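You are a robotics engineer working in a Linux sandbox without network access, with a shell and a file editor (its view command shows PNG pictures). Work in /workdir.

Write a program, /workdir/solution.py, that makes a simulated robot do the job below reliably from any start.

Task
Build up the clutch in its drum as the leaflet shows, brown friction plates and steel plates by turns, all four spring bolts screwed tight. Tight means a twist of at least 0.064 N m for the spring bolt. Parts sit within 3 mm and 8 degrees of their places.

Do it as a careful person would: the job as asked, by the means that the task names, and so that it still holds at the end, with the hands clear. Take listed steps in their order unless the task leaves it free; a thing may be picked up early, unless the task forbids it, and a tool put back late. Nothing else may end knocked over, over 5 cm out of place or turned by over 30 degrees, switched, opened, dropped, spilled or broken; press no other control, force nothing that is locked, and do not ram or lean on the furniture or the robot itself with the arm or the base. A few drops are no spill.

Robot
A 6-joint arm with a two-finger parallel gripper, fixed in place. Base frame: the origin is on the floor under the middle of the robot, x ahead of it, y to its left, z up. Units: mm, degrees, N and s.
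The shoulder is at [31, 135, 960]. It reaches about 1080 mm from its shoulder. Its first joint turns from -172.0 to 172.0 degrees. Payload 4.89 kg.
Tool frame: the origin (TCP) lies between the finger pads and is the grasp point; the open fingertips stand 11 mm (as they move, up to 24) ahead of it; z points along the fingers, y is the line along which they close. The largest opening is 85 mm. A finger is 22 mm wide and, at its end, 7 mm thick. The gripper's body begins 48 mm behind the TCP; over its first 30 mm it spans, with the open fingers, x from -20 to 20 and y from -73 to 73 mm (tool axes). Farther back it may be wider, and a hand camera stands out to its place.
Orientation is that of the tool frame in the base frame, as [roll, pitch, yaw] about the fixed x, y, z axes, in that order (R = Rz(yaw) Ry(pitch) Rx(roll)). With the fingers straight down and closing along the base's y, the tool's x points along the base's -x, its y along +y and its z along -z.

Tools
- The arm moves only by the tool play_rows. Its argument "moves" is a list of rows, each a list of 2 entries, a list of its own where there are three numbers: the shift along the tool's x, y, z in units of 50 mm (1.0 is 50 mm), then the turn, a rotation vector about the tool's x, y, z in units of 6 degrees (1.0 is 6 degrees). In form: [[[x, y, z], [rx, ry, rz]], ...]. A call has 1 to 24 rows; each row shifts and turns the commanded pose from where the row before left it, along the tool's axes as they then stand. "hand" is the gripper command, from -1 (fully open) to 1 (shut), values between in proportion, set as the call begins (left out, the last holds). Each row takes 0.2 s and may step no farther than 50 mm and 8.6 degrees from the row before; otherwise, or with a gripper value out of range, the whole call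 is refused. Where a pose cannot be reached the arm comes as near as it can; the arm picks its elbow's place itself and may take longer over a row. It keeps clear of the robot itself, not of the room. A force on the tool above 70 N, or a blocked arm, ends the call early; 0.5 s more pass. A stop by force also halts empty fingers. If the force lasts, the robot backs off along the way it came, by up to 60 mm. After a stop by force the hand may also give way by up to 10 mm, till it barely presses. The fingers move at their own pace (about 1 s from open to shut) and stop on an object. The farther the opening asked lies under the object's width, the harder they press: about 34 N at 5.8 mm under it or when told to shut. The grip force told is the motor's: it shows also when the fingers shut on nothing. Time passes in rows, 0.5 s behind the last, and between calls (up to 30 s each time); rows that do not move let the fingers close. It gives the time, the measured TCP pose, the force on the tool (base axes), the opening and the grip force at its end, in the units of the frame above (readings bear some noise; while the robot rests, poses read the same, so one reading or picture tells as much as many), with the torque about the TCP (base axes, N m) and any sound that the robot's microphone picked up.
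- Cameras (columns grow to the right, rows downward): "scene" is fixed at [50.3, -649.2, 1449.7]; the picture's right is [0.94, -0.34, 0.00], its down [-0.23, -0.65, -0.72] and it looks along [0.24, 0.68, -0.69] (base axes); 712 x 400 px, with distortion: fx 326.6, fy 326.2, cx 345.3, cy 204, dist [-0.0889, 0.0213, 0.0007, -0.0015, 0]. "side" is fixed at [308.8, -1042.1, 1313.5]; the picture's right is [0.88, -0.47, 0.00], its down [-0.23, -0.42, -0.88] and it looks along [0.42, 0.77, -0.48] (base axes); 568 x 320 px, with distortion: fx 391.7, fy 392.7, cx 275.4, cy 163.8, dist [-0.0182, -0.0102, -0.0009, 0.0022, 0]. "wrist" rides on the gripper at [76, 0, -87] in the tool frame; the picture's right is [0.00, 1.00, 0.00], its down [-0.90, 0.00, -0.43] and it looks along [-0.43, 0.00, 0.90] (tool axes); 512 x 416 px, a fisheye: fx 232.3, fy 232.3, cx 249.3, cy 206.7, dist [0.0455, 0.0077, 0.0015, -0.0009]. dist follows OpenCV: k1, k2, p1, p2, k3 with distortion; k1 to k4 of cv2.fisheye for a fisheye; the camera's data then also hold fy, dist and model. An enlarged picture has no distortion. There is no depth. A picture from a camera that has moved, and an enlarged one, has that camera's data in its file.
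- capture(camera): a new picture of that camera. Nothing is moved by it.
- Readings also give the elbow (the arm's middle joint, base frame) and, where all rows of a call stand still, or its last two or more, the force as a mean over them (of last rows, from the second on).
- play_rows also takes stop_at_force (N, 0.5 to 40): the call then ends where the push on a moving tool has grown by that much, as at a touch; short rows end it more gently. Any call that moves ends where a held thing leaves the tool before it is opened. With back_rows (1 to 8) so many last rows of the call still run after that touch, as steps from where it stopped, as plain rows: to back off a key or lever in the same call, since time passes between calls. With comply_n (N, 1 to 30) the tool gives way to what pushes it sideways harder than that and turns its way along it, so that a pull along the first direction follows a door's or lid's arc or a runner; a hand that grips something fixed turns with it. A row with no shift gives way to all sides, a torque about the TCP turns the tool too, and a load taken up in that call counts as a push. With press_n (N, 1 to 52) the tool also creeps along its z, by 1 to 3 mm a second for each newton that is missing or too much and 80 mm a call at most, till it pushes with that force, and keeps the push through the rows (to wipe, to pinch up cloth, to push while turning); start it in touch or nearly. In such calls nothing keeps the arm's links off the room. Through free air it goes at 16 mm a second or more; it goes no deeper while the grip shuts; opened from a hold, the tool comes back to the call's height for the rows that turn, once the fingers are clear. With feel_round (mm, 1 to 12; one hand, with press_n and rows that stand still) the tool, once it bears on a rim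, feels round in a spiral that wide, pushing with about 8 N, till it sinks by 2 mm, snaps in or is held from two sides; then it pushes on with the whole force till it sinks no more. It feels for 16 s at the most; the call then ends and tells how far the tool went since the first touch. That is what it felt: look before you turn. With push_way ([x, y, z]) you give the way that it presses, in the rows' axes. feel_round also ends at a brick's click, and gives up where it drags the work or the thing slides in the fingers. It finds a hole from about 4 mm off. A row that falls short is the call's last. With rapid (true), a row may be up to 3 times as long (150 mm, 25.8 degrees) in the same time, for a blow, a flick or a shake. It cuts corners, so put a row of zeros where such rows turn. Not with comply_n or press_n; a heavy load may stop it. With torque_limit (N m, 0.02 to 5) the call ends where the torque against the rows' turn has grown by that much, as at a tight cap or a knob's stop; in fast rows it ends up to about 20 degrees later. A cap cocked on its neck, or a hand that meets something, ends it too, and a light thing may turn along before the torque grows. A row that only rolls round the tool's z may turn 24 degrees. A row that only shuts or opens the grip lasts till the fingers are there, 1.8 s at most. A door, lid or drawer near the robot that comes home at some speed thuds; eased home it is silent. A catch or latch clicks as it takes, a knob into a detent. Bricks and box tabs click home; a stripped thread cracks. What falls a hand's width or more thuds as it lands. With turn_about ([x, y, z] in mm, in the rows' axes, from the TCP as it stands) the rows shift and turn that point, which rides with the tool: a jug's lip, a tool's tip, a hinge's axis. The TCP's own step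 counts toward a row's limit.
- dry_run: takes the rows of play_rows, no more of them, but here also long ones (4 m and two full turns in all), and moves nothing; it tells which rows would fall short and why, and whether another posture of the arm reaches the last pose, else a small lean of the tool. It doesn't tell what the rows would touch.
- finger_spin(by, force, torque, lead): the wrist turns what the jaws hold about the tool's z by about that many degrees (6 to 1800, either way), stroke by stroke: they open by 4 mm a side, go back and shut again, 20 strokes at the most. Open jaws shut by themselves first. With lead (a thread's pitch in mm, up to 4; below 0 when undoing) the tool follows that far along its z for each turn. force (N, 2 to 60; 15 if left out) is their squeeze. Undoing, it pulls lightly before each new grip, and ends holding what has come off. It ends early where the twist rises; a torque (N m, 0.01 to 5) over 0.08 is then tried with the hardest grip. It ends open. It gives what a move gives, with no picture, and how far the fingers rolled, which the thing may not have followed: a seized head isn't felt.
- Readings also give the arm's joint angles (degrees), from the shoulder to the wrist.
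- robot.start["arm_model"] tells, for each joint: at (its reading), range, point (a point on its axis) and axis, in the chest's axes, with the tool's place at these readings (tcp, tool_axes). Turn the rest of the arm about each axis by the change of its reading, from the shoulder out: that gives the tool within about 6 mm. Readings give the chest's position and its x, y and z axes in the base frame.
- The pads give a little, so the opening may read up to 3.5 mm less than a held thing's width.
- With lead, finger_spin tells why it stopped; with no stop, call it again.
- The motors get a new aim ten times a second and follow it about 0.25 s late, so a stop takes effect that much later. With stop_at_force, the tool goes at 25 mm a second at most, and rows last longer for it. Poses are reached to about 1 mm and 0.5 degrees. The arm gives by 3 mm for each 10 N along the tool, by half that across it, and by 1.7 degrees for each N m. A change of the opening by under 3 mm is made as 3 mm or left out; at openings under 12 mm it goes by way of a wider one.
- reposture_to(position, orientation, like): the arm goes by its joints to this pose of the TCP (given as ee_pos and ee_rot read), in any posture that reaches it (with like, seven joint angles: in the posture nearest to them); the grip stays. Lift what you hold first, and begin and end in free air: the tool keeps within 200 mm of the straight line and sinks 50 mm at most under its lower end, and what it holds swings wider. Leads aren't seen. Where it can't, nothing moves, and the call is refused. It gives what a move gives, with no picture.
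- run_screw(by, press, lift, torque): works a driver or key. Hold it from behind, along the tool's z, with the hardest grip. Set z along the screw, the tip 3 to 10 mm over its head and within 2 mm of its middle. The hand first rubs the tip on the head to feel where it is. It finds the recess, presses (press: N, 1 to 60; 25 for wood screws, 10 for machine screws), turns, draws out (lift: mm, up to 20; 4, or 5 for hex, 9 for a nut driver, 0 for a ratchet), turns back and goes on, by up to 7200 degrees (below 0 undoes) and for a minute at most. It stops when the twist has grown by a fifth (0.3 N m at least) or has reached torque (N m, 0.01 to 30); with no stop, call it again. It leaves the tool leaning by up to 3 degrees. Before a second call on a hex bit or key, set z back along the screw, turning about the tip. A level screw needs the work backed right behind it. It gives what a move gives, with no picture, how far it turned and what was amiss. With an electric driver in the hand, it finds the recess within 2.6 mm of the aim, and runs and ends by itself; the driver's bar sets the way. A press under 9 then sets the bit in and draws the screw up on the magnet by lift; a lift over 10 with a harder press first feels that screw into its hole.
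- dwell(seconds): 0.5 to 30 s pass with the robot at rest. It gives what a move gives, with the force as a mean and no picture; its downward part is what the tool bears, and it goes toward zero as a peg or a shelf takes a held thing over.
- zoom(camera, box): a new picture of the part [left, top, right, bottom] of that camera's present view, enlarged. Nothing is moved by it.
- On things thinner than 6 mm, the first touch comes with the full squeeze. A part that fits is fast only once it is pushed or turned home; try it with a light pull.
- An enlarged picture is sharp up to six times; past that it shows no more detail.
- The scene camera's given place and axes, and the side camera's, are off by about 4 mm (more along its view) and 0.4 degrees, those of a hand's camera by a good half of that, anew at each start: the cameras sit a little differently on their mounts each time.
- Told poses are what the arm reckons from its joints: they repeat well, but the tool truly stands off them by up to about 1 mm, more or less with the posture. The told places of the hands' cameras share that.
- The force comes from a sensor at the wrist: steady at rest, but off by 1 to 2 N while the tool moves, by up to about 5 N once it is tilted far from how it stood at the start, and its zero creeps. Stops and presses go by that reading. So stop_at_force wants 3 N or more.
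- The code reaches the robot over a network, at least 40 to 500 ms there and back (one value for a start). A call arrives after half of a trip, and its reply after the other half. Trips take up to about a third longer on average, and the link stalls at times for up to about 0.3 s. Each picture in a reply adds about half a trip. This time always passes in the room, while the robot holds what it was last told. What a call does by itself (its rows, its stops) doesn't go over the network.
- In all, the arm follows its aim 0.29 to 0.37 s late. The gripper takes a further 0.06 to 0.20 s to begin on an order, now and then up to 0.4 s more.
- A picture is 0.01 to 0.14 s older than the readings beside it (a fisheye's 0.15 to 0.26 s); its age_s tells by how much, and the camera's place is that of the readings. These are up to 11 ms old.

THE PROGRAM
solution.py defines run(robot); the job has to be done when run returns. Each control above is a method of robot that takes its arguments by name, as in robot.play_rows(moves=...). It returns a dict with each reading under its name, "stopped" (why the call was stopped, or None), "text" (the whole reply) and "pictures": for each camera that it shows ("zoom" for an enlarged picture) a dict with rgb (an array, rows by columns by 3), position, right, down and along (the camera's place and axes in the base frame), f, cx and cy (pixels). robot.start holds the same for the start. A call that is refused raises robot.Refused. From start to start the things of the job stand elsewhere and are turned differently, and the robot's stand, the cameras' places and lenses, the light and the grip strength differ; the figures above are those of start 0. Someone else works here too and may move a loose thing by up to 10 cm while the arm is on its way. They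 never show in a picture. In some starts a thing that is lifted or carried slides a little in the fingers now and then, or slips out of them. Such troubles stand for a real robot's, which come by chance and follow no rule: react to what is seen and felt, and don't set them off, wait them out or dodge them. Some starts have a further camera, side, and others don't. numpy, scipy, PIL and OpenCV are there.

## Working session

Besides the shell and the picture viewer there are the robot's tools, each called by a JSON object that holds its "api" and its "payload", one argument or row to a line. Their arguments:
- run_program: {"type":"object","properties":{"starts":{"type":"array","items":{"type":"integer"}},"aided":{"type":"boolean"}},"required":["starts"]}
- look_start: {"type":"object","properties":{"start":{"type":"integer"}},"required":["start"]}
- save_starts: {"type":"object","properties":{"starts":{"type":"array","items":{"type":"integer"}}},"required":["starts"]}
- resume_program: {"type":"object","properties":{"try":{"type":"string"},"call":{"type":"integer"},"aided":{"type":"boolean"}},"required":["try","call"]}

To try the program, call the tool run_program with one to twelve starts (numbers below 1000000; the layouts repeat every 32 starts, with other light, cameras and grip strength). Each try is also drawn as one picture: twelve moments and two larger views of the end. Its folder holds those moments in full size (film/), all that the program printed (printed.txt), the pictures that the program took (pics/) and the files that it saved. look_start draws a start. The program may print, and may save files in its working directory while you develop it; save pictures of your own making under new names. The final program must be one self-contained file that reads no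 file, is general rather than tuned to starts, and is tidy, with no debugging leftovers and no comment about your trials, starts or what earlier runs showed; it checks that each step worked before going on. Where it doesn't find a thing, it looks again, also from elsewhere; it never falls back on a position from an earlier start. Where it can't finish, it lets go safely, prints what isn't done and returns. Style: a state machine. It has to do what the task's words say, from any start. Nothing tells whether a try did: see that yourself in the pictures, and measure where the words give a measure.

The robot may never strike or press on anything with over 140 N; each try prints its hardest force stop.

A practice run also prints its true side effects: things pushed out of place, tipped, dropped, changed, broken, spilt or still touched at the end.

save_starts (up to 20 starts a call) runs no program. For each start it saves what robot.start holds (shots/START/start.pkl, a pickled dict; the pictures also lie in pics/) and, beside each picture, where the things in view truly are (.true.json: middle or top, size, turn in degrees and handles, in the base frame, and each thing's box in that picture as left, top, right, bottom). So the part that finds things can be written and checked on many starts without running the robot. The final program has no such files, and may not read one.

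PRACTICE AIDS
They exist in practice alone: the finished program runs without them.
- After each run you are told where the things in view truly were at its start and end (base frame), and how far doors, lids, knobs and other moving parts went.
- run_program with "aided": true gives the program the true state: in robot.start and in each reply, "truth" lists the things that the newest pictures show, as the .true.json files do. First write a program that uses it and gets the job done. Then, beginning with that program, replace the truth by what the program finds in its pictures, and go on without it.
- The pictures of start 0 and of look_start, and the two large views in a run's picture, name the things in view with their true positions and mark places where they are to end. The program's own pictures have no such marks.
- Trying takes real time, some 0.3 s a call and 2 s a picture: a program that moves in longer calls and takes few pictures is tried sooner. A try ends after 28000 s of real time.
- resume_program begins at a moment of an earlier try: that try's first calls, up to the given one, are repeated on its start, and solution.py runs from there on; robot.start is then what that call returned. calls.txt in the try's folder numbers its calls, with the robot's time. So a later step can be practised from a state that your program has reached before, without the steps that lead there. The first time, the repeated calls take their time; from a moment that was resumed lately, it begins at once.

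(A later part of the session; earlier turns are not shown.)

```bash
cd /workdir; cat src/g_job.py
```

```text
# ------------------------------------------------------------------ the job

TIGHT = 0.11
THREAD_PITCH = 1.0
TRIES = 10


def log(*items):
    pass


class GiveUp(Exception):
    """The job can't be finished."""


class Job:
    """The state machine: each state is a method that returns the next one."""

    def __init__(self, robot):
        self.robot = robot
        self.arm = Arm(robot)
        self.camera = Camera(self.arm)
        self.bench = None
        self.part = None        # the thing that is being moved
        self.aside = False      # whether it is only being moved out of the way, or to a better place
        self.grip = None
        self.in_hand = None     # its pose in the tool's axes, while it is held
        self.seat = None        # the pose in which it is to be let go
        self.bare_top = []      # places where the hub has stood
        self.tries = 0

    def work(self, state):
        while state:
            state = state()

    def count_try(self, failure):
        self.tries += 1
        if self.tries > TRIES:
            raise GiveUp(failure)

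    # -- moving and looking

    def lowest(self, tool):
        """Height of the lowest point of the hand and its load."""
        things = [Thing(hand_shape(round(self.arm.opening)), tool), Thing(CAMERA_HOUSING, tool)]
        if self.in_hand:
            things.append(Thing(self.part.shape, tool @ self.in_hand))
        return min(thing.heights.min() for thing in things)

    def travel(self, goal):
        """Goes to a pose over everything that stands on the way; returns why it stopped early, if it did."""
        arm, ends = self.arm, (self.arm.aim, goal)
        if self.bench:
            way = np.linspace(arm.aim.p, goal.p, 12)
            level_ = 12 + max([self.bench.top + 40] + [thing.heights.max() for p in way for thing in self.bench.near(p, 110)])
            ends = [arm.drawn_in(pose.raised(max(0.0, level_ - self.lowest(pose)))) for pose in ends]
        return arm.move(*ends, goal, settle=True)

    def pointing_at(self, p, distance, yaw=0.0):
        """The pose nearest to upright from which the tool points at a place; yaw counts from straight outward."""
        out = self.arm.outward(p)
        for lean in range(0, 46, 2):
            back = turn(-lean * heading(out + 90)) @ UP
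            pose = Pose(p + distance * back, hand_down(out + yaw, back))
            if self.arm.reaches(pose, 8):
                break
        return self.arm.drawn_in(pose)

    def view_from(self, pose, centre, radius):
        if self.bench:
            highest = max([self.bench.top] + [thing.heights.max() for thing in self.bench.near(pose.p, 110)])
            pose = self.arm.drawn_in(pose.raised(max(0.0, highest + 10 - self.lowest(pose))))
        self.travel(pose)
        return self.camera.look(centre, radius)

    def yaw_of(self, tool):
        """A tool's yaw, counted from straight outward."""
        return wrap(Pose(R=tool.R @ HAND_DOWN).yaw - self.arm.outward(tool.p))

    def scan(self, p, distance=160, radius=125, turned=0):
        """Looks round a place from two sides for all that is missing."""
        yaws = sorted((turned - 70, turned + 70), key=lambda yaw: abs(self.yaw_of(self.arm.aim) - yaw))
        views = [self.view_from(self.pointing_at(p, distance, yaw), p, radius) for yaw in yaws]
        for shape in (HUB, PRESSURE, FRICTION, STEEL, WASHER, SPRING, BOLT, KIT):
            if self.bench.missing(shape) > 0:
                self.bench.discover(shape, views, p, radius)

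    # -- the clutch so far

    @property
    def step(self):
        return ORDER[len(self.bench.fitted)]

    def final_pose(self, shape):
        """Where the next part belongs."""
        bench = self.bench
        drum, stack = bench.drum.pose, [thing.shape for thing in bench.fitted]
        if shape in (WASHER, HUB):
            return drum.raised(DRUM_FLOOR + WASHER.height * (shape is HUB))
        hub = bench.fitted[1].pose
        plates = HUB_FLANGE + sum(plate.height for plate in stack if plate in (FRICTION, STEEL))
        if shape in (SPRING, BOLT):
            z = plates + PRESSURE.outline[0, 2] if shape is SPRING else POST_TOP - SHANK
            return level(hub(POSTS[stack.count(shape)] + UP * z))
        return level(at_height(drum.p if shape is FRICTION else hub.p, hub.p[2] + plates), drum.yaw if shape is FRICTION else hub.yaw)

    def measure_hub(self, views, others):
        """The hub has play on its shaft, so its turn is measured anew whenever it shows."""
        hub = self.bench.fitted[1]
        pose, share = fit(HUB, hub.pose, views, [0.2, 0.2, 0.05, 0.05, 0.05, 3], 2.0, [thing for thing in others if thing is not hub])
        log('hub', pose.yaw, share)
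        if share > 0.45:
            hub.pose = level(at_height(self.bench.drum.pose.p, hub.pose.p[2]), pose.yaw)

    def seats(self):
        """The poses, with their costs, in which the held part may be let go in the clutch."""
        shape, in_hand = self.part.shape, self.in_hand
        final = self.final_pose(shape)
        hub = self.bench.fitted[1].pose if len(self.bench.fitted) > 1 else None
        tips = (final @ in_hand.inv)(hand_shape(round(self.grip.width - 3.5)).corners)[:, 2].min()
        rises = [(0, 0.0)]
        if self.grip.inside:
            rises = [(0, hub.p[2] + HUB_WALL_TOP + 0.6 - tips)]
        elif shape is WASHER:
            rises = [(0, max(0.0, final.p[2] + 0.8 - tips))]
        elif shape is PRESSURE:
            rises = [(0, 0.0), (25, 18.0)]
        elif shape is SPRING:
            rises = [(0, 0.5), (3, 8.0), (6, 15.0)]
        elif shape is BOLT:
            rises = [(0, SHANK - 4.5)]
        step = shape.period if shape in (HUB, FRICTION, STEEL, PRESSURE) else 10
        return [(cost, level(final.p + UP * rise, final.yaw + yaw)) for cost, rise in rises for yaw in range(0, 360, step)]

    def places_aside(self, part):
        """Free places for a part, as (cost, point on the surface)."""
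        bench, small = self.bench, part.shape in SMALL
        places = [p + [x, y, 0] for p in self.bare_top for x, y in ((0, 0), (20, 0), (0, 20), (0, -20))[:4 if small else 1]]
        for rack in bench.known(RACK):
            spots = [(0, y, BOARD_TOP) for y in (-100, 0, 100)] if small else itertools.product((-80, 80), (-75, 75), (RAIL_TOP,))
            places += [rack.pose(spot) for spot in spots]
        reach = np.hypot(*part.shape.corners[:, :2].T).max() + (25 if small else 3)
        others = np.vstack([thing.pose(thing.shape.skin[::5]) for thing in bench.things if thing is not part and thing.shape is not RACK])
        return [(apart(p, part.middle) / 150 + max(0.0, apart(p, self.arm.shoulder) - 800) / 10, p) for p in places
                if np.hypot(*(others - p)[:, :2].T).min() > reach and apart(p, part.middle) > (10 if small else 60)]

    def seats_aside(self, p):
        """Poses in which the held part lies steady at a place, the handier for the next grip the cheaper."""
        shape, across = self.part.shape, self.arm.outward(p) + 90
        closing = bearing(self.in_hand.R[1]) - 90
        seats = []
        for cost, tilt in {SPRING: ((0, 0), (0, 180), (12, 90)), BOLT: ((0, 58), (15, 114))}.get(shape, ((0, 0),)):
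            for way, spin in itertools.product(range(0, 360, 30), (0, 180) if tilt % 180 else (0,)):
                R = about_z(across + way) @ turn([0, tilt, 0]) @ about_z(spin - closing)
                if shape is SPRING and abs(self.in_hand.R[1, 2]) > 0.7:
                    R = R @ about_z(closing - bearing(self.in_hand.R[2]))
                origin = at_height(p - R @ shape.middle, p[2] - (shape.corners @ R[2]).min())
                seats.append((cost + abs(wrap(way, 180)) / 8 * (tilt % 180 > 0), Pose(origin, R)))
        return seats

    # -- states

    def find_drum(self):
        self.count_try('the drum could not be measured')
        self.arm.set_hand(FULL_OPENING)
        for distance, way in itertools.product((780, 600), (-12, -42, 18, -72, 48, 78)):
            centre = self.arm.shoulder + distance * heading(way) - UP * 210
            view = self.view_from(self.pointing_at(centre, 320), centre, 270)
            found = [sighting for rise in range(-80, 81, 20)
                     for sighting in sightings(DRUM, [view], view.on_plane(centre, centre[2] + rise), 230, range(0, 90, 3), 1)]
            for _, base in sorted(found, key=lambda sighting: -sighting[0])[:2]:
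                pose, share = identify(DRUM, base(DRUM.middle), [view], [base.R], 12, 40)
                log('drum', way, pose, share)
                if share > FOUND[DRUM]:
                    out = self.arm.outward(pose.p)
                    self.bench = Bench(Thing(DRUM, level(pose.p, out + wrap(pose.yaw - out, 90))))
                    return self.calibrate
        raise GiveUp('the drum was not found')

    def calibrate(self):
        """Measures the drum and the camera's seat on the hand, from four sides and by a touch."""
        arm, drum = self.arm, self.bench.drum
        centre = drum.pose(UP * DRUM_TOP)
        views = [self.view_from(self.pointing_at(centre, 90, yaw), drum.middle + UP * 15, 85) for yaw in (-110, -35, 40, 115)]
        drum.pose, share = self.camera.calibrate(drum.pose, views)
        log('calibrated', drum, self.camera.error, share)
        if share < FOUND[DRUM]:
            return self.find_drum

        arm.set_hand(45)
        touch = Pose(drum.pose(UP * (DRUM_FLOOR + tip_lead(arm.opening))), hand_down(drum.pose.yaw))
        arm.move(self.pointing_at(touch.p, 70), touch.raised(14))
        if not arm.move(touch.raised(-14), step=2, stop_at_force=4):
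            raise GiveUp("the drum's floor was not felt")
        rise = arm.pose.p[2] - touch.p[2]
        self.camera.error = self.camera.error.shifted(self.camera.mount.R.T @ UP * -rise)
        self.bench = Bench(Thing(DRUM, drum.pose.raised(rise)))
        log('touch', rise, self.bench.drum, self.camera.error, self.camera.grey)
        arm.move(self.pointing_at(centre, 90))
        arm.set_hand(FULL_OPENING)
        return self.survey

    def survey(self):
        """Finds the large things from high up, then the small ones round the drum."""
        bench = self.bench
        frame = bench.drum.pose.raised(RAIL_TOP)
        stations = [frame([-70, y, 0]) for y in (440, 230, 0, -230, -440)]
        views = [self.view_from(self.pointing_at(p, 300), p, 215) for p in stations]
        for shape in (HUB, PRESSURE, FRICTION, STEEL, RACK):
            bench.discover(shape, views, frame([-70, 0, 0]), 520)
        for x, y in ((-165, -70), (-20, -130), (-150, -190), (-130, 70), (-20, 130)):
            if any(bench.missing(shape) for shape in SMALL + (KIT,)):
                self.scan(frame([x, y, 0]))
        log('survey', {shape.name: bench.missing(shape) for shape in FOUND if shape is not DRUM and bench.missing(shape)})
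        return self.choose

    def choose(self):
        """Picks the part that is easiest to take for the next step, or else what has to be moved first."""
        bench = self.bench
        if len(bench.fitted) == len(ORDER):
            return self.finish
        self.count_try(f'the {self.step.name} could not be fitted')
        parts = [thing for thing in bench.loose if thing.shape is self.step]
        if not parts:
            self.part = None
            return self.search
        free = [part for part in parts if not bench.lying_on(part)]
        blocking = [thing for part in parts for thing in bench.lying_on(part) if not bench.lying_on(thing)]
        neighbours = [thing for part in free for thing in bench.near(part.middle, 45, part) if thing in bench.loose]
        for things, aside, least in ((free, False, 0.8), (blocking, True, 0.8), (free, True, 0.8), (neighbours, True, 0.8),
                                     (parts, False, -1.5), (parts + blocking, True, -1.5)):
            plans = [(*self.plan(thing, aside, least), thing) for thing in things]
            cost, self.grip, self.part = min(plans, key=lambda plan: plan[0], default=(np.inf, None, None))
            if self.grip:
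                self.aside = aside
                log('choose', self.part, aside, cost)
                return self.locate
        raise GiveUp(f'there is no room to grip the {self.step.name}')

    def plan(self, part, aside, least):
        if part.shape is SPRING:
            turned = Thing(SPRING, part.pose @ Pose(UP * SPRING_LENGTH, turn([180, 0, 0])))
            plans = [(*plan_grip(self.arm, self.bench, part, not aside, least), part.pose)]
            pose, part.pose = part.pose, turned.pose
            plans.append((*plan_grip(self.arm, self.bench, part, not aside, least), part.pose))
            cost, grip, part.pose = min(plans, key=lambda plan: plan[0])
            return cost, grip
        return plan_grip(self.arm, self.bench, part, not aside, least)

    def locate(self):
        """Measures the chosen part from close by, the last time from where the hand sets out for it."""
        bench, part = self.bench, self.part
        shape, tool = part.shape, part.pose @ self.grip.tool
        self.arm.set_hand(max(self.grip.entry, 60))
        radius = shape.radius + 14
        views = []
        if shape in (SPRING, BOLT):
            yaw = self.yaw_of(tool)
            views.append(self.view_from(self.pointing_at(part.middle, 90, yaw - 100 * np.sign(yaw + 1e-6)), part.middle, radius))
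        views.append(self.view_from(self.arm.drawn_in(tool.shifted(-70 * tool.axis)), part.middle, radius))
        others = bench.in_front(part.middle, part)
        spread = [2, 2, 2, 6, 6, 8] if shape in (SPRING, BOLT) else [2, 2, 2, 2, 2, 3]
        pose, share = fit(shape, part.pose, views, spread, 3.0, others)
        log('locate', Thing(shape, pose), pose(shape.middle) - part.middle, share)
        if share < FOUND[shape] + 0.15:
            pose, share = max((pose, share), identify(shape, part.middle, views, resting_turns(shape), 9, 8, others), key=lambda found: found[1])
            log('again', Thing(shape, pose), share)
        if share < FOUND[shape]:
            bench.loose.remove(part)
            return self.search
        part.pose = pose
        cost, self.grip = self.plan(part, self.aside, -1.5)
        if not self.grip or (bench.lying_on(part) and self.tries < TRIES / 2):
            return self.choose
        return self.grasp

    def search(self):
        """Looks for a part, first round where it was last seen, then all over the bench."""
        bench = self.bench
        shape = self.part.shape if self.part else self.step
        frame = bench.drum.pose.raised(RAIL_TOP)
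        last = at_height(self.part.middle, frame.p[2]) if self.part else frame([-165, -70, 0])
        self.arm.set_hand(FULL_OPENING)
        missing = bench.missing(shape)
        distance, radius, pitch = (160, 125, 130) if shape in SMALL else (230, 185, 200)
        stations = [frame([x, y, 0]) for x in np.arange(-250, 101, pitch * 0.85) for y in np.arange(-600, 601, pitch)]
        stations.sort(key=lambda p: apart(p, last))
        spare = any(thing.shape is self.step for thing in bench.loose)
        for turned in (0,) if spare else (0, 60):
            for p in [last] + stations[:6 if spare else None]:
                self.scan(p, distance, radius, turned)
                if bench.missing(shape) < missing:
                    return self.choose
        if spare:
            return self.choose
        raise GiveUp(f'no {shape.name} was found')

    def grasp(self):
        arm, part, grip = self.arm, self.part, self.grip
        tool = part.pose @ grip.tool
        log('grasp', 'lean', between(-tool.axis, UP), 'entry', grip.entry, 'cost', grip.cost, 'flush' * grip.flush)
        arm.set_hand(grip.entry)
        way_in = arm.drawn_in(tool.shifted(-70 * tool.axis))
        if np.linalg.norm(arm.aim.p - way_in.p) > 12 or np.linalg.norm(arm.aim.R - way_in.R) > 0.3:
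            self.travel(way_in)
        arm.move(way_in, tool.shifted(-36 * tool.axis), settle=True)
        stopped = arm.feel_to(tool.raised(-2.5 * grip.flush), -18 * tool.axis, 5)
        short = (tool.p - arm.pose.p) @ tool.axis
        log('down', stopped, short, arm.pose.p - tool.p)
        if stopped and short > (3.5 if grip.flush else 2.0):
            arm.move(way_in)
            return self.choose
        if grip.flush:
            arm.move(arm.aim.raised(-1.2 if grip.inside else 0.3))
        arm.set_hand(grip.hold)
        log('gripped', arm.opening, arm.reading['grasp_force'])
        if not grip.inside and not -4.5 < arm.opening - grip.width < 2.5:
            arm.set_hand(grip.entry)
            arm.move(way_in)
            return self.choose
        self.in_hand = grip.centred(arm.pose.inv @ part.pose)
        self.bench.loose.remove(part)
        if part.shape is HUB and part.pose.p[2] < self.bench.top + 3:
            self.bare_top.append(at_height(part.pose.p, self.bench.top))
        stopped = arm.move(arm.aim.raised(22), step=8)
        return self.dropped if stopped else self.put_aside if self.aside else self.carry

    def dropped(self):
        log('dropped', self.arm.reading['stopped'], self.arm.pose)
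        self.part.pose, self.in_hand = self.arm.pose @ self.in_hand, None
        self.arm.rest()
        self.arm.set_hand(self.grip.release)
        self.arm.move(self.arm.drawn_in(self.arm.aim.raised(40)))
        return self.search

    def measure_held(self, view, others=()):
        """Measures the part in the hand; tells whether it is there."""
        shape, small = self.part.shape, self.part.shape in (SPRING, BOLT)
        guess = view.tool @ self.in_hand
        spread = [0.7, 0.4, 0.7, 0.5, 2, 6 if shape is BOLT else 0.5] if small else [2, 1, 2, 2, 3, 3]
        pose, share = fit(shape, guess, [view], spread, 1.5 if small else 3.0, others, view.tool.R)
        log('held', shape, (pose(shape.middle) - guess(shape.middle)) @ view.tool.R, turn_vector(pose.R @ guess.R.T) @ view.tool.R, share)
        if share < FOUND[shape] - 0.2 * small:
            return False
        self.in_hand = view.tool.inv @ pose
        return True

    def put_aside(self):
        arm, part = self.arm, self.part
        plans = []
        for cost, p in sorted(self.places_aside(part), key=lambda place: place[0])[:5]:
            extra, seat = plan_release(arm, Surroundings(arm, self.bench, p), self.grip, self.in_hand, self.seats_aside(p))
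            plans.append((cost + extra, seat))
        cost, seat = min(plans, key=lambda plan: plan[0], default=(np.inf, None))
        log('aside', cost, seat)
        seat = seat or part.pose
        tool = seat @ self.in_hand.inv
        if self.travel(arm.drawn_in(tool.raised(35))):
            return self.dropped
        arm.move(tool.raised(12))
        arm.move(tool.raised(-1.5), step=3, stop_at_force=4)
        part.pose = arm.pose @ self.in_hand
        self.let_go()
        self.bench.loose.append(part)
        return self.choose

    def let_go(self):
        arm = self.arm
        arm.set_hand(self.grip.release)
        self.in_hand = None
        arm.move(arm.drawn_in(arm.aim.shifted(-30 * arm.aim.axis)), step=10)

    def carry(self):
        """Brings the part over its place in the clutch."""
        bench = self.bench
        surroundings = Surroundings(self.arm, bench, bench.drum.middle)
        cost, self.seat = plan_release(self.arm, surroundings, self.grip, self.in_hand, self.seats())
        log('carry', cost, self.seat and self.seat.p)
        if not self.seat:
            return self.put_aside
        highest = max(thing.heights.max() for thing in [bench.drum] + bench.fitted)
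        over = Pose(at_height(self.seat.p, highest + (16 if self.part.shape in (SPRING, BOLT) else 10)), self.seat.R)
        return self.dropped if self.travel(over @ self.in_hand.inv) else self.align

    def align(self):
        """Measures the held part and its place in one picture, so that the arm's own errors drop out."""
        arm, bench, shape = self.arm, self.bench, self.part.shape
        held = Thing(shape, arm.pose @ self.in_hand)
        on_post = shape in (SPRING, BOLT)
        view = self.camera.look(held.pose.p, 34) if on_post else self.camera.look(held.pose.p - UP * 15, 78)
        clutch = [bench.drum] + bench.fitted
        if not self.measure_held(view, clutch):
            return self.dropped
        held.pose = view.tool @ self.in_hand
        if on_post:
            guess = level(at_height(self.seat.p, bench.fitted[1].pose.p[2] + POST_TOP))
            pose, share = fit(POST, guess, [view], [1.5, 1.5, 0.1, 0.1, 0.1, 0.1], 2.0, [held])
        else:
            guess = bench.drum.pose
            pose, share = fit(DRUM, guess, [view], [1, 1, 0.3, 0.1, 0.1, 0.2], 1.5, bench.fitted + [held])
        shift = (pose.p - guess.p) * [1, 1, 0] * (share > 0.4)
        log('place', pose.p - guess.p, share)
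        seat = min((seat for _, seat in self.seats()), key=lambda seat: np.linalg.norm(seat.R - self.seat.R) + abs(seat.p[2] - self.seat.p[2]) / 100)
        self.seat = seat.shifted(shift)
        return self.insert

    def insert(self):
        arm, shape = self.arm, self.part.shape
        goal = self.seat @ self.in_hand.inv
        stopped = arm.feel_to(goal.raised(-1.0 * (shape in (HUB, PRESSURE))), UP * (arm.aim.p[2] - goal.p[2] - 6), 8)
        short = arm.pose.p[2] - goal.p[2]
        log('insert', stopped, short, arm.pose.p - goal.p, arm.force)
        if stopped and short > 1.8:
            self.press_home(goal)
        self.part.pose = arm.pose @ self.in_hand
        self.let_go()
        return self.verify

    def press_home(self, goal):
        """Feels for the way in when the part has met a rim."""
        arm = self.arm
        way = (arm.aim.R.T @ -UP).tolist()
        arm.reading = self.robot.play_rows(moves=[STILL] * 2, press_n=8, feel_round=3, push_way=way)
        arm.rest()
        log('felt', arm.pose.p - goal.p, arm.force)
        if arm.pose.p[2] - goal.p[2] > 1.0:
            arm.move(Pose(at_height(arm.aim.p, goal.p[2]), arm.aim.R), step=2, stop_at_force=12)
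        log('felt on', arm.pose.p - goal.p, arm.force)

    def look_into_drum(self, centre, radius, yaws):
        return [self.view_from(self.pointing_at(centre, 75, yaw), centre, radius) for yaw in yaws]

    def verify(self):
        """Checks that the part lies where it belongs."""
        bench, part = self.bench, self.part
        shape = part.shape
        final = self.final_pose(shape)
        expected = Pose(final.p + UP * (SHANK - 4.5) * (shape is BOLT), self.seat.R)
        self.arm.set_hand(60)
        yaw = float(np.clip(self.yaw_of(self.arm.aim), -100, 100))
        top = at_height(bench.drum.pose.p, max(final.p[2], bench.top + DRUM_TOP))
        views = self.look_into_drum(top, 52 if shape in (SPRING, BOLT) else 72, [yaw, yaw - 100 * np.sign(yaw + 1e-6)])
        others = [bench.drum] + bench.fitted
        if shape is BOLT:
            pose, share = identify(BOLT, expected(BOLT.middle), views, resting_turns(BOLT)[:5], 3, 5, others)
        else:
            pose, share = fit(shape, expected, views, [1.5, 1.5, 2, 2, 2, 3], 2.0, others)
        off = pose(shape.middle) - expected(shape.middle)
        log('verify', shape, off, pose.tilt, wrap(pose.yaw - expected.yaw), share)
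        slack = {WASHER: (2.8, 4.5, 10), SPRING: (2.6, 2.5, 8), BOLT: (3.0, 3.5, 12)}.get(shape, (2.8, 1.5, 2))
        if share > FOUND[shape] - 0.1 and np.hypot(*off[:2]) < slack[0] and abs(off[2]) < slack[1] and pose.tilt < slack[2]:
            part.pose = pose if shape is BOLT else level(final.p, pose.yaw)
            if len(bench.fitted) > 1:
                self.measure_hub(views, others + [part])
            if shape is BOLT:
                return self.screw
            bench.fitted.append(part)
            self.tries = 0
            return self.choose
        raise GiveUp('not seated')

    def screw(self):
        arm, bench, bolt = self.arm, self.bench, self.part
        post = self.final_pose(BOLT)
        yaw = arm.outward(post.p) + wrap(bolt.pose.yaw + 30 - arm.outward(post.p), 60)
        tool = Pose(at_height(post.p, bolt.pose.p[2] + FLANGE_TOP + 1.8 + tip_lead(HEAD_WIDTH)), hand_down(yaw))
        arm.set_hand(HEAD_WIDTH + 9)
        self.travel(tool.raised(25))
        stopped = arm.feel_to(tool, UP * 12, 5)
        log('on head', stopped, arm.pose.p - tool.p)
        for _ in range(4):
            arm.reading = self.robot.finger_spin(by=1200, force=20, torque=TIGHT, lead=THREAD_PITCH)
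            log('spin', arm.reading['stopped'], arm.reading['fingers rolled'], arm.pose.p - tool.p)
            if arm.reading['stopped']:
                break
        arm.rest()
        arm.move(arm.aim.raised(25), step=10)
        arm.set_hand(60)
        top = post(BOLT.middle)
        views = self.look_into_drum(top, 45, [-50, 50])
        pose, share = identify(BOLT, top, views, resting_turns(BOLT)[:5], 2, 8, [bench.drum] + bench.fitted)
        log('screwed', pose(BOLT.middle) - top, pose.tilt, share)
        bolt.pose = level(post.p, pose.yaw)
        self.measure_hub(views, [bench.drum, bolt] + bench.fitted)
        bench.fitted.append(bolt)
        self.tries = 0
        return self.choose

    def finish(self):
        self.travel(self.pointing_at(self.bench.drum.pose([-150, 0, 0]), 300))
        print('The clutch is built up and its four bolts are tight.')


def run(robot):
    job = Job(robot)
    job.work(job.find_drum)
```

```bash
cd /workdir; cat src/a_geometry.py src/b_shapes.py src/c_arm.py
```

```text
"""Builds up a multi-plate clutch in its drum.

Order of the leaflet: thrust washer, hub, four friction plates and three steel
plates by turns, pressure plate, four springs, four spring bolts.

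Every part is found by fitting a model of its edges to pictures of the wrist
camera, is measured again in the hand, and is checked where it was put.
Lengths are in mm and angles in degrees.
"""
import functools
import itertools

import cv2
import numpy as np
from scipy.spatial import ConvexHull
from scipy.spatial.transform import Rotation

UP = np.array([0.0, 0.0, 1.0])


# ---------------------------------------------------------------- geometry

def unit(v):
    return v / np.maximum(np.linalg.norm(v, axis=-1, keepdims=True), 1e-9)


def turn(vector):
    """Rotation matrix of a rotation vector."""
    return cv2.Rodrigues(np.radians(np.asarray(vector, float)))[0]


def turn_vector(matrix):
    return Rotation.from_matrix(matrix).as_rotvec(degrees=True)


def about_z(angle):
    return turn([0, 0, angle])


def heading(angle):
    return about_z(angle)[:, 0]


def bearing(v):
    return float(np.degrees(np.arctan2(v[1], v[0])))


def wrap(angle, period=360.0):
    return (angle + period / 2) % period - period / 2


def between(a, b):
    return float(np.degrees(np.arctan2(np.linalg.norm(np.cross(a, b)), a @ b)))


def swing(a, b):
    """The least rotation that takes direction a to direction b."""
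    axis = np.cross(a, b)
    if np.linalg.norm(axis) < 1e-9:
        axis = np.cross(a, [1.0, 0.1, 0.0])
    return turn(unit(axis) * between(a, b))


def apart(a, b):
    """Distance as seen from above."""
    return float(np.hypot(a[0] - b[0], a[1] - b[1]))


def at_height(p, z):
    return np.array([p[0], p[1], z], float)


def grid(half, step):
    """Level shifts that fill a square."""
    steps = np.arange(-int(half / step), int(half / step) + 1) * step
    return np.stack([*np.meshgrid(steps, steps), np.zeros((len(steps),) * 2)], -1)


class Pose:
    """A place and an orientation."""

    def __init__(self, p=(0, 0, 0), R=None):
        self.p = np.array(p, float)
        self.R = np.eye(3) if R is None else np.array(R, float)

    def __matmul__(self, other):
        return Pose(self(other.p), self.R @ other.R)

    def __call__(self, points):
        return np.asarray(points, float) @ self.R.T + self.p

    @property
    def inv(self):
        return Pose(-self.p @ self.R, self.R.T)

    @property
    def axis(self):
        return self.R[:, 2]

    @property
    def tilt(self):
        return between(self.axis, UP)

    @property
    def yaw(self):
        return bearing((swing(self.axis, UP) @ self.R)[:, 0])

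    def shifted(self, by):
        return Pose(self.p + by, self.R)

    def raised(self, by):
        return self.shifted(UP * by)

    def varied(self, x):
        """Shifted by x[:3] and turned by x[3:], both in its own axes."""
        return self @ Pose(x[:3], turn(x[3:]))


def level(p, yaw=0.0):
    return Pose(p, about_z(yaw))


# ------------------------------------------------------- shapes of the parts
# An edge point is a row: place (3), direction (3), shade.  Shade 1 says that
# the face on the left of the direction is the darker one, 0 says nothing.

def arc(r, z, count, start=0.0, end=360.0, centre=(0, 0), shade=0):
    a = np.radians(start + (end - start) * (np.arange(count) + 0.5) / count)
    c, s, one = np.cos(a), np.sin(a), np.ones(count)
    return np.c_[centre[0] + r * c, centre[1] + r * s, z * one, -s, c, 0 * one, shade * one]


def line(a, b, count, shade=0):
    a, b = np.array(a, float), np.array(b, float)
    t = (np.arange(count)[:, None] + 1.0) / (count + 1)
    return np.c_[a + (b - a) * t, np.tile([*unit(b - a), shade], (count, 1))]


def chain(corners, count, closed=False):
    corners = list(corners) + ([corners[0]] if closed else [])
    return np.vstack([line(a, b, count) for a, b in zip(corners, corners[1:])])


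def band(inner, outer, z):
    """The outline of a ring, which has the ring on its left."""
    return np.vstack([arc(outer, z, 60), arc(inner, z, 50) * [1, 1, 1, -1, -1, -1, 1]])


def placed(edges, pose):
    return np.c_[pose(edges[:, :3]), edges[:, 3:6] @ pose.R.T, edges[:, 6]]


def around(count, edges, first=0.0):
    edges = np.vstack(edges)
    return np.vstack([placed(edges, level((0, 0, 0), first + 360 * i / count)) for i in range(count)])


def quad(r1, w1, r2, w2, z):
    return np.array([[r1, -w1, z], [r2, -w2, z], [r2, w2, z], [r1, w1, z]], float)


def square(half, z):
    return quad(-half, half, half, half, z)


def box(x, y, z):
    return np.array(list(itertools.product(x, y, z)), float)


def cylinder(r, z0, z1, centre=(0, 0), sides=20):
    return np.vstack([arc(r, z, sides, centre=centre)[:, :3] for z in (z0, z1)])


def copies(count, corners, first=0.0):
    return [np.vstack(corners) @ about_z(first + 360 * i / count).T for i in range(count)]


def ring(inner, outer, z0, z1):
    sector = [arc(inner / np.cos(np.radians(15)), z, 2, -15, 45)[:, :3] for z in (z0, z1)]
    return copies(12, sector + [arc(outer, z, 3, -7.5, 37.5)[:, :3] for z in (z0, z1)])


class Shape:
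    """A thing's edges, the convex lumps that make it up, and its round shafts.

    The origin is the middle of its underside.  `period` is the turn after
    which it looks the same, and `tilts` are the angles at which it comes to
    rest.  `outline` bounds a flat face that is easy to spot, by its edges or,
    if there is one, by its `tint` (weights of red, green and blue).
    """

    def __init__(self, name, edges, lumps, period=360.0, outline=None, tint=None, shafts=(), tilts=(0,)):
        self.name, self.period, self.shafts, self.tilts = name, period, shafts, tilts
        self.outline, self.tint = outline, tint
        self.edges = np.vstack(edges) if edges else np.zeros((0, 7))
        self.lumps = list(lumps)
        self.planes = [np.unique(ConvexHull(lump).equations.round(5), axis=0) for lump in self.lumps]
        self.corners = np.vstack(self.lumps)
        self.height = self.corners[:, 2].max()
        self.middle = UP * (self.height + self.corners[:, 2].min()) / 2
        self.radius = np.linalg.norm(self.corners - self.middle, axis=1).max()

    def skin(self):
        """Points all over the surface, about 2 mm apart."""
        points = []
        for lump in self.lumps:
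            for a, b, c in lump[ConvexHull(lump).simplices]:
                u, v = (np.linspace(0, 1, int(np.linalg.norm(p - a) / 2) + 2) for p in (b, c))
                u, v = (w.ravel() for w in np.meshgrid(u, v))
                points.append((a + np.outer(u, b - a) + np.outer(v, c - a))[u + v <= 1.001])
        points = np.vstack(points)
        return points[np.unique((points / 1.5).round(), axis=0, return_index=True)[1]]

    def hides(self, points, eye):
        """Which points (own axes) this thing hides from the eye."""
        hidden = np.zeros(len(points), bool)
        sight = unit(eye - points)
        if not (np.linalg.norm(np.cross(points - self.middle, sight), axis=1) < self.radius).any():
            return hidden
        for planes in self.planes:
            rate = sight @ planes[:, :3].T
            reach = -(points @ planes[:, :3].T + planes[:, 3] + 0.2) / np.where(abs(rate) < 1e-9, 1e-9, rate)
            enter = np.where(rate < 0, reach, 0).max(1)
            hidden |= enter < np.where(rate >= 0, reach, np.inf).min(1)
        return hidden

    def gap(self, points):
        """About how near the points (own axes) come to this thing; below 0 they are inside."""
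        least = 6.0
        for lump, planes in zip(self.lumps, self.planes):
            near = points[((points > lump.min(0) - least) & (points < lump.max(0) + least)).all(1)]
            if len(near):
                least = min(least, (near @ planes[:, :3].T + planes[:, 3]).max(1).min())
        return least

    def seen_from(self, eye):
        """The edge points, shaft outlines included, that show from the eye (own axes)."""
        edges = [self.edges]
        for r, z0, z1, centre, count in self.shafts:
            edges += shaft_sides(r, z0, z1, centre, count, eye)[0]
        edges = np.vstack(edges)
        return edges[~self.hides(edges[:, :3], eye)]


def shaft_sides(r, z0, z1, centre, count, eye):
    """The two lines that bound a shaft, the eye's bearing, and their angle from it."""
    to_eye = eye[:2] - np.array(centre)
    spread = np.degrees(np.arccos(min(1.0, r / max(np.hypot(*to_eye), 1e-6))))
    feet = [r * heading(bearing(to_eye) + side * spread) + [*centre, 0] for side in (-1, 1)]
    sides = [line(feet[0] + UP * z0, feet[0] + UP * z1, count), line(feet[1] + UP * z1, feet[1] + UP * z0, count)]
    return sides, bearing(to_eye), spread


class Sleeve(Shape):
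    """A round thing that is known by the outline of its colour alone."""

    def __init__(self, name, lumps, outer, bore, ends, **more):
        super().__init__(name, [], lumps, 1, **more)
        self.outer, self.bore, self.ends = outer, bore, ends

    def seen_from(self, eye):
        parts = []
        for r, shade in [(self.outer, 1), (self.bore, -1)][:2 if self.bore else 1]:
            sides, facing, spread = shaft_sides(r, *self.ends, (0, 0), int(self.height / 3), eye)
            rims = []
            for z, outward in zip(self.ends, (-shade, shade)):
                rim = arc(r, z, int(20 + r))
                front = abs(wrap(np.degrees(np.arctan2(rim[:, 1], rim[:, 0])) - facing)) < spread
                rims.append(rim[front != ((eye[2] - z) * outward > 0)])
            edges = np.vstack(rims + (sides if spread > 25 else []))
            edges[:, 6] = -shade * np.sign((np.cross(edges[:, :3] - self.middle, edges[:, 3:6]) * (eye - edges[:, :3])).sum(1))
            parts.append(edges)
        return np.vstack(parts)


BOARD_TOP, RAIL_TOP = 9.0, 17.0
DRUM_FLOOR, DRUM_TOP, SHAFT_TOP = 40.0, 73.1, 62.0
HUB_FLANGE, HUB_WALL_TOP, POST_TOP = 4.0, 22.9, 51.0
POST_CIRCLE, POST_RADIUS, KNOB_RADIUS, KNOB_TOP = 26.0, 5.9, 10.4, 21.0
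POSTS = [POST_CIRCLE * heading(45 + 90 * i) for i in range(4)]
SPRING_RADIUS, SPRING_LENGTH = 9.5, 22.0
SHANK, FLANGE_TOP, BOLT_LENGTH, FLANGE_RADIUS, HEAD_WIDTH = 12.0, 14.5, 24.0, 10.5, 12.0


def drum_shape():
    top = quad(59.2, 6.0, 64.2, 7.55, DRUM_TOP)
    neck, foot = (quad(57.25, 8.56, 63.45, 10.3, z) for z in (DRUM_TOP - 3, DRUM_FLOOR))
    finger = [chain(top[[2, 3, 0, 1]], 2), line(neck[3], neck[0], 2), line(foot[3], foot[0], 2)]
    finger += [line(a, b, 2) for a, b in zip(neck, foot)]
    finger += [line((64.2, 7.55 * s, DRUM_TOP), (64.8, 0, DRUM_TOP), 1) for s in (-1, 1)]
    shaft = [square(3.6, SHAFT_TOP), square(6, SHAFT_TOP - 3.6), square(6, DRUM_FLOOR)]
    edges = [around(12, finger, 15), chain(shaft[0], 2, True), chain(shaft[1], 3, True)]
    lumps = copies(12, [top, neck, foot], 15) + [np.vstack(shaft), cylinder(63.5, 32, DRUM_FLOOR, sides=36)]
    lumps += [cylinder(77, 8, 32, sides=36)] + copies(4, [cylinder(5.5, 8, 12, (70, 70), 6)])
    return Shape('drum', edges, lumps, 90, chain(square(81, 7.5), 30, True), (-1, 0, 1))


def hub_shape():
    top = quad(39.4, 3.7, 42.1, 3.7, HUB_WALL_TOP)
    neck, foot = (quad(38.9, 6.2, 42.9, 7.4, z) for z in (HUB_WALL_TOP - 3, HUB_FLANGE))
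    spline = [chain(top, 1), line(neck[1], foot[1], 1), line(neck[2], foot[2], 1), arc(39.4, HUB_WALL_TOP, 1, 10, 20)]
    edges = [arc(55, HUB_FLANGE, 48), arc(34.7, HUB_WALL_TOP, 36), arc(12.5, 16, 12), around(12, spline, 15),
             chain(square(6.25, 16), 3, True)]
    edges += [arc(3.1, POST_TOP - 1.1, 8, centre=post) for post in POSTS]
    lumps = copies(12, [top, neck, foot], 15) + ring(34.7, 39.4, HUB_FLANGE, HUB_WALL_TOP)
    lumps += [cylinder(POST_RADIUS, HUB_FLANGE, POST_TOP - 1.3, post, 10) for post in POSTS]
    lumps += [cylinder(55, 0, HUB_FLANGE, sides=36)]
    shafts = [(POST_RADIUS, 28, POST_TOP, post[:2], 4) for post in POSTS]
    return Shape('hub', edges, lumps, 90, arc(55, HUB_FLANGE, 120), shafts=shafts)


def friction_shape(z=3.5):
    pad = [arc(54.3, z, 2, 1.5, 13.5, shade=1), arc(45.3, z, 2, 1.5, 13.5, shade=-1)]
    groove = [line((45.3, 0.65 * s, z), (54.3, 0.65 * s, z), 1, s) for s in (-1, 1)]
    tab = chain(quad(56, 5.9, 63.6, 5.9, z - 1), 2)
    lumps = ring(45, 55, 0, z) + copies(12, [box((55, 63.6), (-5.9, 5.9), (1, z - 1))])
    return Shape('friction plate', [around(24, pad + groove), around(12, [tab])], lumps, 30, band(45.3, 54.3, z), (1.5, -1.5, 0))


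def steel_shape(z=2.0):
    tooth = quad(40.4, 3.5, 44.3, 3.5, z)
    sector = [arc(55, z, 5, 0, 30), arc(44.45, z, 3, 7, 23), line(tooth[0], tooth[3], 3),
              line(tooth[0], tooth[1], 2), line(tooth[3], tooth[2], 2)]
    lumps = ring(44.45, 55, 0, z) + copies(12, [box((40.4, 45), (-3.5, 3.5), (0, z))])
    return Shape('steel plate', [around(12, sector)], lumps, 30, arc(55, z, 120))


def pressure_shape(z=4.0):
    edges = [arc(55, z, 60), arc(8.5, KNOB_TOP, 16, shade=1), arc(4.95, KNOB_TOP, 12, shade=-1)]
    edges += [arc(6.5, z, 16, centre=post) for post in POSTS]
    lumps = [cylinder(KNOB_RADIUS, z, KNOB_TOP), cylinder(55, 0, z, sides=36)]
    return Shape('pressure plate', edges, lumps, 90, arc(55, z, 120), shafts=[(KNOB_RADIUS, z, KNOB_TOP, (0, 0), 4)])


def bolt_shape():
    top, neck, foot = (arc(width / 3 ** 0.5, z, 6)[:, :3]
                       for width, z in ((10.8, BOLT_LENGTH), (HEAD_WIDTH, BOLT_LENGTH - 0.7), (HEAD_WIDTH, FLANGE_TOP)))
    edges = [arc(FLANGE_RADIUS, FLANGE_TOP, 32), chain((top + neck) / 2, 3, True), chain(foot, 2, True), arc(2.7, 0.2, 8)]
    edges += [line(a, b, 2) for a, b in zip(neck, foot)] + [arc(FLANGE_RADIUS, SHANK, 24)]
    lumps = [cylinder(3, 0, SHANK, sides=10), cylinder(FLANGE_RADIUS + 0.15, SHANK, FLANGE_TOP), np.vstack([top, neck, foot])]
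    return Shape('bolt', edges, lumps, 60, shafts=[(3, 0, SHANK, (0, 0), 6)], tilts=(0, 58, 114))


def kit_shape():
    """The small board, with the washer's bar, four bolt holders and four spring pegs."""
    edges = [chain(square(66, BOARD_TOP), 15, True)]
    lumps = [box((-66, 66), (-66, 66), (0, BOARD_TOP)), box((-49, -41), (24, 66), (BOARD_TOP, RAIL_TOP))]
    for x, y in ((-45, 0), (-45, -45), (0, 45), (0, 0)):
        edges += [chain(square(8.5, 25) + [x, y, 0], 3, True), arc(3.25, 25, 8, centre=(x, y))]
        lumps.append(box((x - 8.5, x + 8.5), (y - 8.5, y + 8.5), (BOARD_TOP, 25)))
    for centre in ((0, -45), (45, 45), (45, 0), (45, -45)):
        edges.append(arc(4.25, 16, 8, centre=centre))
        lumps.append(cylinder(4.25, BOARD_TOP, 16, centre, 8))
    return Shape('kit board', edges, lumps, 360, chain(square(66, BOARD_TOP), 30, True), (1, 0, -1))


def rack_shape():
    """A large board on whose rails the plates lie."""
    edges, lumps = [chain(square(149, BOARD_TOP), 25, True)], [box((-149, 149), (-149, 149), (0, BOARD_TOP))]
    for x in (-108, -52, 52, 108):
        edges += [line((x + side, -145, RAIL_TOP), (x + side, 145, RAIL_TOP), 16) for side in (-3.5, 3.5)]
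        lumps.append(box((x - 3.5, x + 3.5), (-145, 145), (BOARD_TOP, RAIL_TOP)))
    return Shape('rack', edges, lumps, 180, chain(square(149, BOARD_TOP), 50, True), (1, 0, -1))


DRUM, KIT, RACK = drum_shape(), kit_shape(), rack_shape()
BASE = Shape('base plate', [], [box((-81, 81), (-81, 81), (0, 8))])
KEEP_OUT = Shape('room for the leaflet', [], [box((0, 4), (-190, 190), (0, 270))])
POST = Shape('post', [arc(3.1, -1.1, 20, shade=1), arc(POST_RADIUS - 0.1, -0.9, 24)], [cylinder(POST_RADIUS - 0.2, -20, -1.3)])
HUB, BOLT = hub_shape(), bolt_shape()
FRICTION, STEEL, PRESSURE = friction_shape(), steel_shape(), pressure_shape()
WASHER = Sleeve('washer', ring(9, 19, 0, 2), 19, 9, (0.35, 1.65), outline=band(9, 19, 2), tint=(0.5, 0.5, -1))
SPRING = Sleeve('spring', [cylinder(SPRING_RADIUS, 0, SPRING_LENGTH)], 9, 0, (1, 21.1), tilts=(0, 30, 60, 90))
ORDER = [WASHER, HUB] + [FRICTION, STEEL] * 3 + [FRICTION, PRESSURE] + [SPRING] * 4 + [BOLT] * 4

# ------------------------------------------------------------------ the arm

HAND_DOWN = np.diag([-1.0, 1.0, -1.0])
STILL = [[0, 0, 0], [0, 0, 0]]
FULL_OPENING = 85.0


def tip_lead(opening):
    """How far the fingertips stand ahead of the TCP; they swing on a parallel link."""
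    return float(np.sqrt(57.5 ** 2 - (opening / 2 - 5.7) ** 2)) - 33.0


def hand_down(yaw, back=UP):
    """Tool axes with the wrist towards `back`; at yaw 0 the camera is on the robot's side."""
    return swing(UP, back) @ about_z(yaw) @ HAND_DOWN


@functools.lru_cache(None)
def hand_shape(opening):
    """The gripper, in the tool's axes."""
    y, tip = opening / 2, tip_lead(opening)
    pad = np.vstack([box((-11, 11), (y, y + 7), (tip,)), box((-11, 11), (y, y + 10), (tip - 38,))])
    link = np.vstack([box((-14, 14), (y + 4, y + 10), (tip - 20,)), box((-20, 20), (y + 1, y + 14), (tip - 38,)),
                      box((-20, 20), (y, y + 31), (tip - 47,)), box((-20, 20), (5, min(73, y + 48)), (-85,))])
    body = [box((-20, 20), (-42, 42), (-60, -80)), box((-38, 38), (-42, 42), (-78, -260))]
    return Shape('hand', [], [pad, pad * [1, -1, 1], link, link * [1, -1, 1]] + body)


CAMERA_HOUSING = Shape('camera', [], [box((35, 104), (-26, 26), (-76, -130))])


class Arm:
    """Moves the tool, keeps track of the commanded pose and knows the arm's reach."""

    def __init__(self, robot):
        self.robot = robot
        self.reading = robot.start
        self.aim = self.pose
        self.asked = FULL_OPENING
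        model = robot.start['arm_model']
        points = np.array(model['point']) + robot.start['chest position']
        pitch, wrist_axis = np.array(model['axis'][1]), np.array(model['axis'][5])
        tcp = np.array(model['tcp']) + robot.start['chest position']
        span = lambda a, b: np.linalg.norm(np.cross(points[a] - points[b], pitch))
        self.shoulder = at_height(points[0], points[1][2])
        self.side_offset = (tcp - points[0]) @ pitch
        self.stretch = span(3, 1) + span(4, 3)
        self.wrist_link = abs((points[6] - points[5]) @ wrist_axis)
        self.tool_length = (tcp - points[5]) @ self.pose.axis

    @property
    def pose(self):
        return Pose(self.reading['ee_pos'], Rotation.from_euler('xyz', self.reading['ee_rot'], degrees=True).as_matrix())

    @property
    def opening(self):
        return self.reading['opening']

    @property
    def force(self):
        return np.array(self.reading.get('mean force', self.reading['ft_force']))

    def outward(self, p):
        """Bearing of a place as seen from the arm's first axis."""
        return bearing(p - self.shoulder)

    def posture(self, pose):
        """Reach to spare, the last joint's angle and the two wrist points for a tool pose."""
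        wrist = pose.p - self.tool_length * pose.axis
        radius = max(apart(wrist, self.shoulder), self.side_offset + 1)
        pitch = heading(self.outward(wrist) - np.degrees(np.arcsin(self.side_offset / radius)) + 90)
        link = unit(np.cross(pose.axis, pitch))
        forearm_end = wrist - self.wrist_link * link
        spare = self.stretch - np.linalg.norm(forearm_end - self.side_offset * pitch - self.shoulder)
        roll = bearing([-pose.R[:, 0] @ link, pose.R[:, 1] @ link])
        return spare, roll, (wrist, forearm_end, forearm_end - self.side_offset * pitch)

    def reaches(self, pose, spare=4.0):
        left, roll, _ = self.posture(pose)
        return left >= spare and abs(roll) < 160

    def drawn_in(self, pose, spare=6.0):
        """The pose, brought towards the robot as far as needed to be in reach."""
        for _ in range(8):
            short = spare - self.posture(pose)[0]
            if short <= 0:
                break
            pose = pose.shifted(-(short + 0.2) * heading(self.outward(pose.p)))
        return pose

    def line_to(self, start, goal, step):
        """Poses along a straight way; the hand never rolls through its joint's stop."""
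        def split(pose):
            lean = swing(UP, -pose.axis)
            out = self.outward(pose.p)
            return turn_vector(lean), out + wrap(bearing((lean.T @ pose.R @ HAND_DOWN)[:, 0]) - out)
        (lean0, yaw0), (lean1, yaw1) = split(start), split(goal)
        rotation = np.hypot(np.linalg.norm(lean1 - lean0), yaw1 - yaw0)
        count = int(np.ceil(max(np.linalg.norm(goal.p - start.p) / step, rotation / 7.5, 1e-6)))
        return [Pose(start.p + (goal.p - start.p) * t, turn(lean0 + (lean1 - lean0) * t) @ about_z(yaw0 + (yaw1 - yaw0) * t) @ HAND_DOWN)
                for t in np.arange(1, count + 1) / count]

    def move(self, *goals, step=40.0, settle=False, **options):
        """Goes through the goals in straight lines; returns why it stopped early, if it did.

        Rows are relative, so small errors add up; they are dropped wherever the arm may settle in free air.
        """
        way = [self.aim]
        for goal in goals:
            way += [self.drawn_in(pose, 1.0) for pose in self.line_to(way[-1], goal, step)]
        way += [way[-1]] * 2 * settle
        while len(way) > 1:
            part, way = way[:25], way[min(24, len(way) - 1):]
            steps = [a.inv @ b for a, b in zip(part, part[1:])]
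            rows = [[(s.p / 50).round(5).tolist(), (turn_vector(s.R) / 6).round(5).tolist()] for s in steps]
            self.reading = self.robot.play_rows(moves=rows, **options)
            self.aim = part[-1]
            if self.reading['stopped']:
                self.aim = self.nearest_on(part)
                return self.reading['stopped']
        if settle:
            self.aim = self.pose
        return None

    def feel_to(self, goal, back, force):
        """Comes to a goal from the direction `back`, settling once on the way; tells whether it met something."""
        return bool(self.move(goal.shifted(back), step=4, settle=True, stop_at_force=force)
                    or self.move(goal, goal, step=3, stop_at_force=force))

    def nearest_on(self, way):
        """The pose on a way that the tool got to."""
        now = self.pose
        fine = [pose for a, b in zip(way, way[1:]) for pose in [a] + self.line_to(a, b, 0.25)]
        return min(fine, key=lambda pose: np.linalg.norm(pose.p - now.p) + np.linalg.norm(pose.R - now.R) * 40)

    def rest(self):
        """Lets the arm settle and takes its pose as the commanded one."""
        self.reading = self.robot.play_rows(moves=[STILL] * 2)
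        self.aim = self.pose

    def set_hand(self, opening):
        self.asked = float(np.clip(opening, 0, FULL_OPENING))
        self.reading = self.robot.play_rows(moves=[STILL], hand=1 - 2 * self.asked / FULL_OPENING)
```

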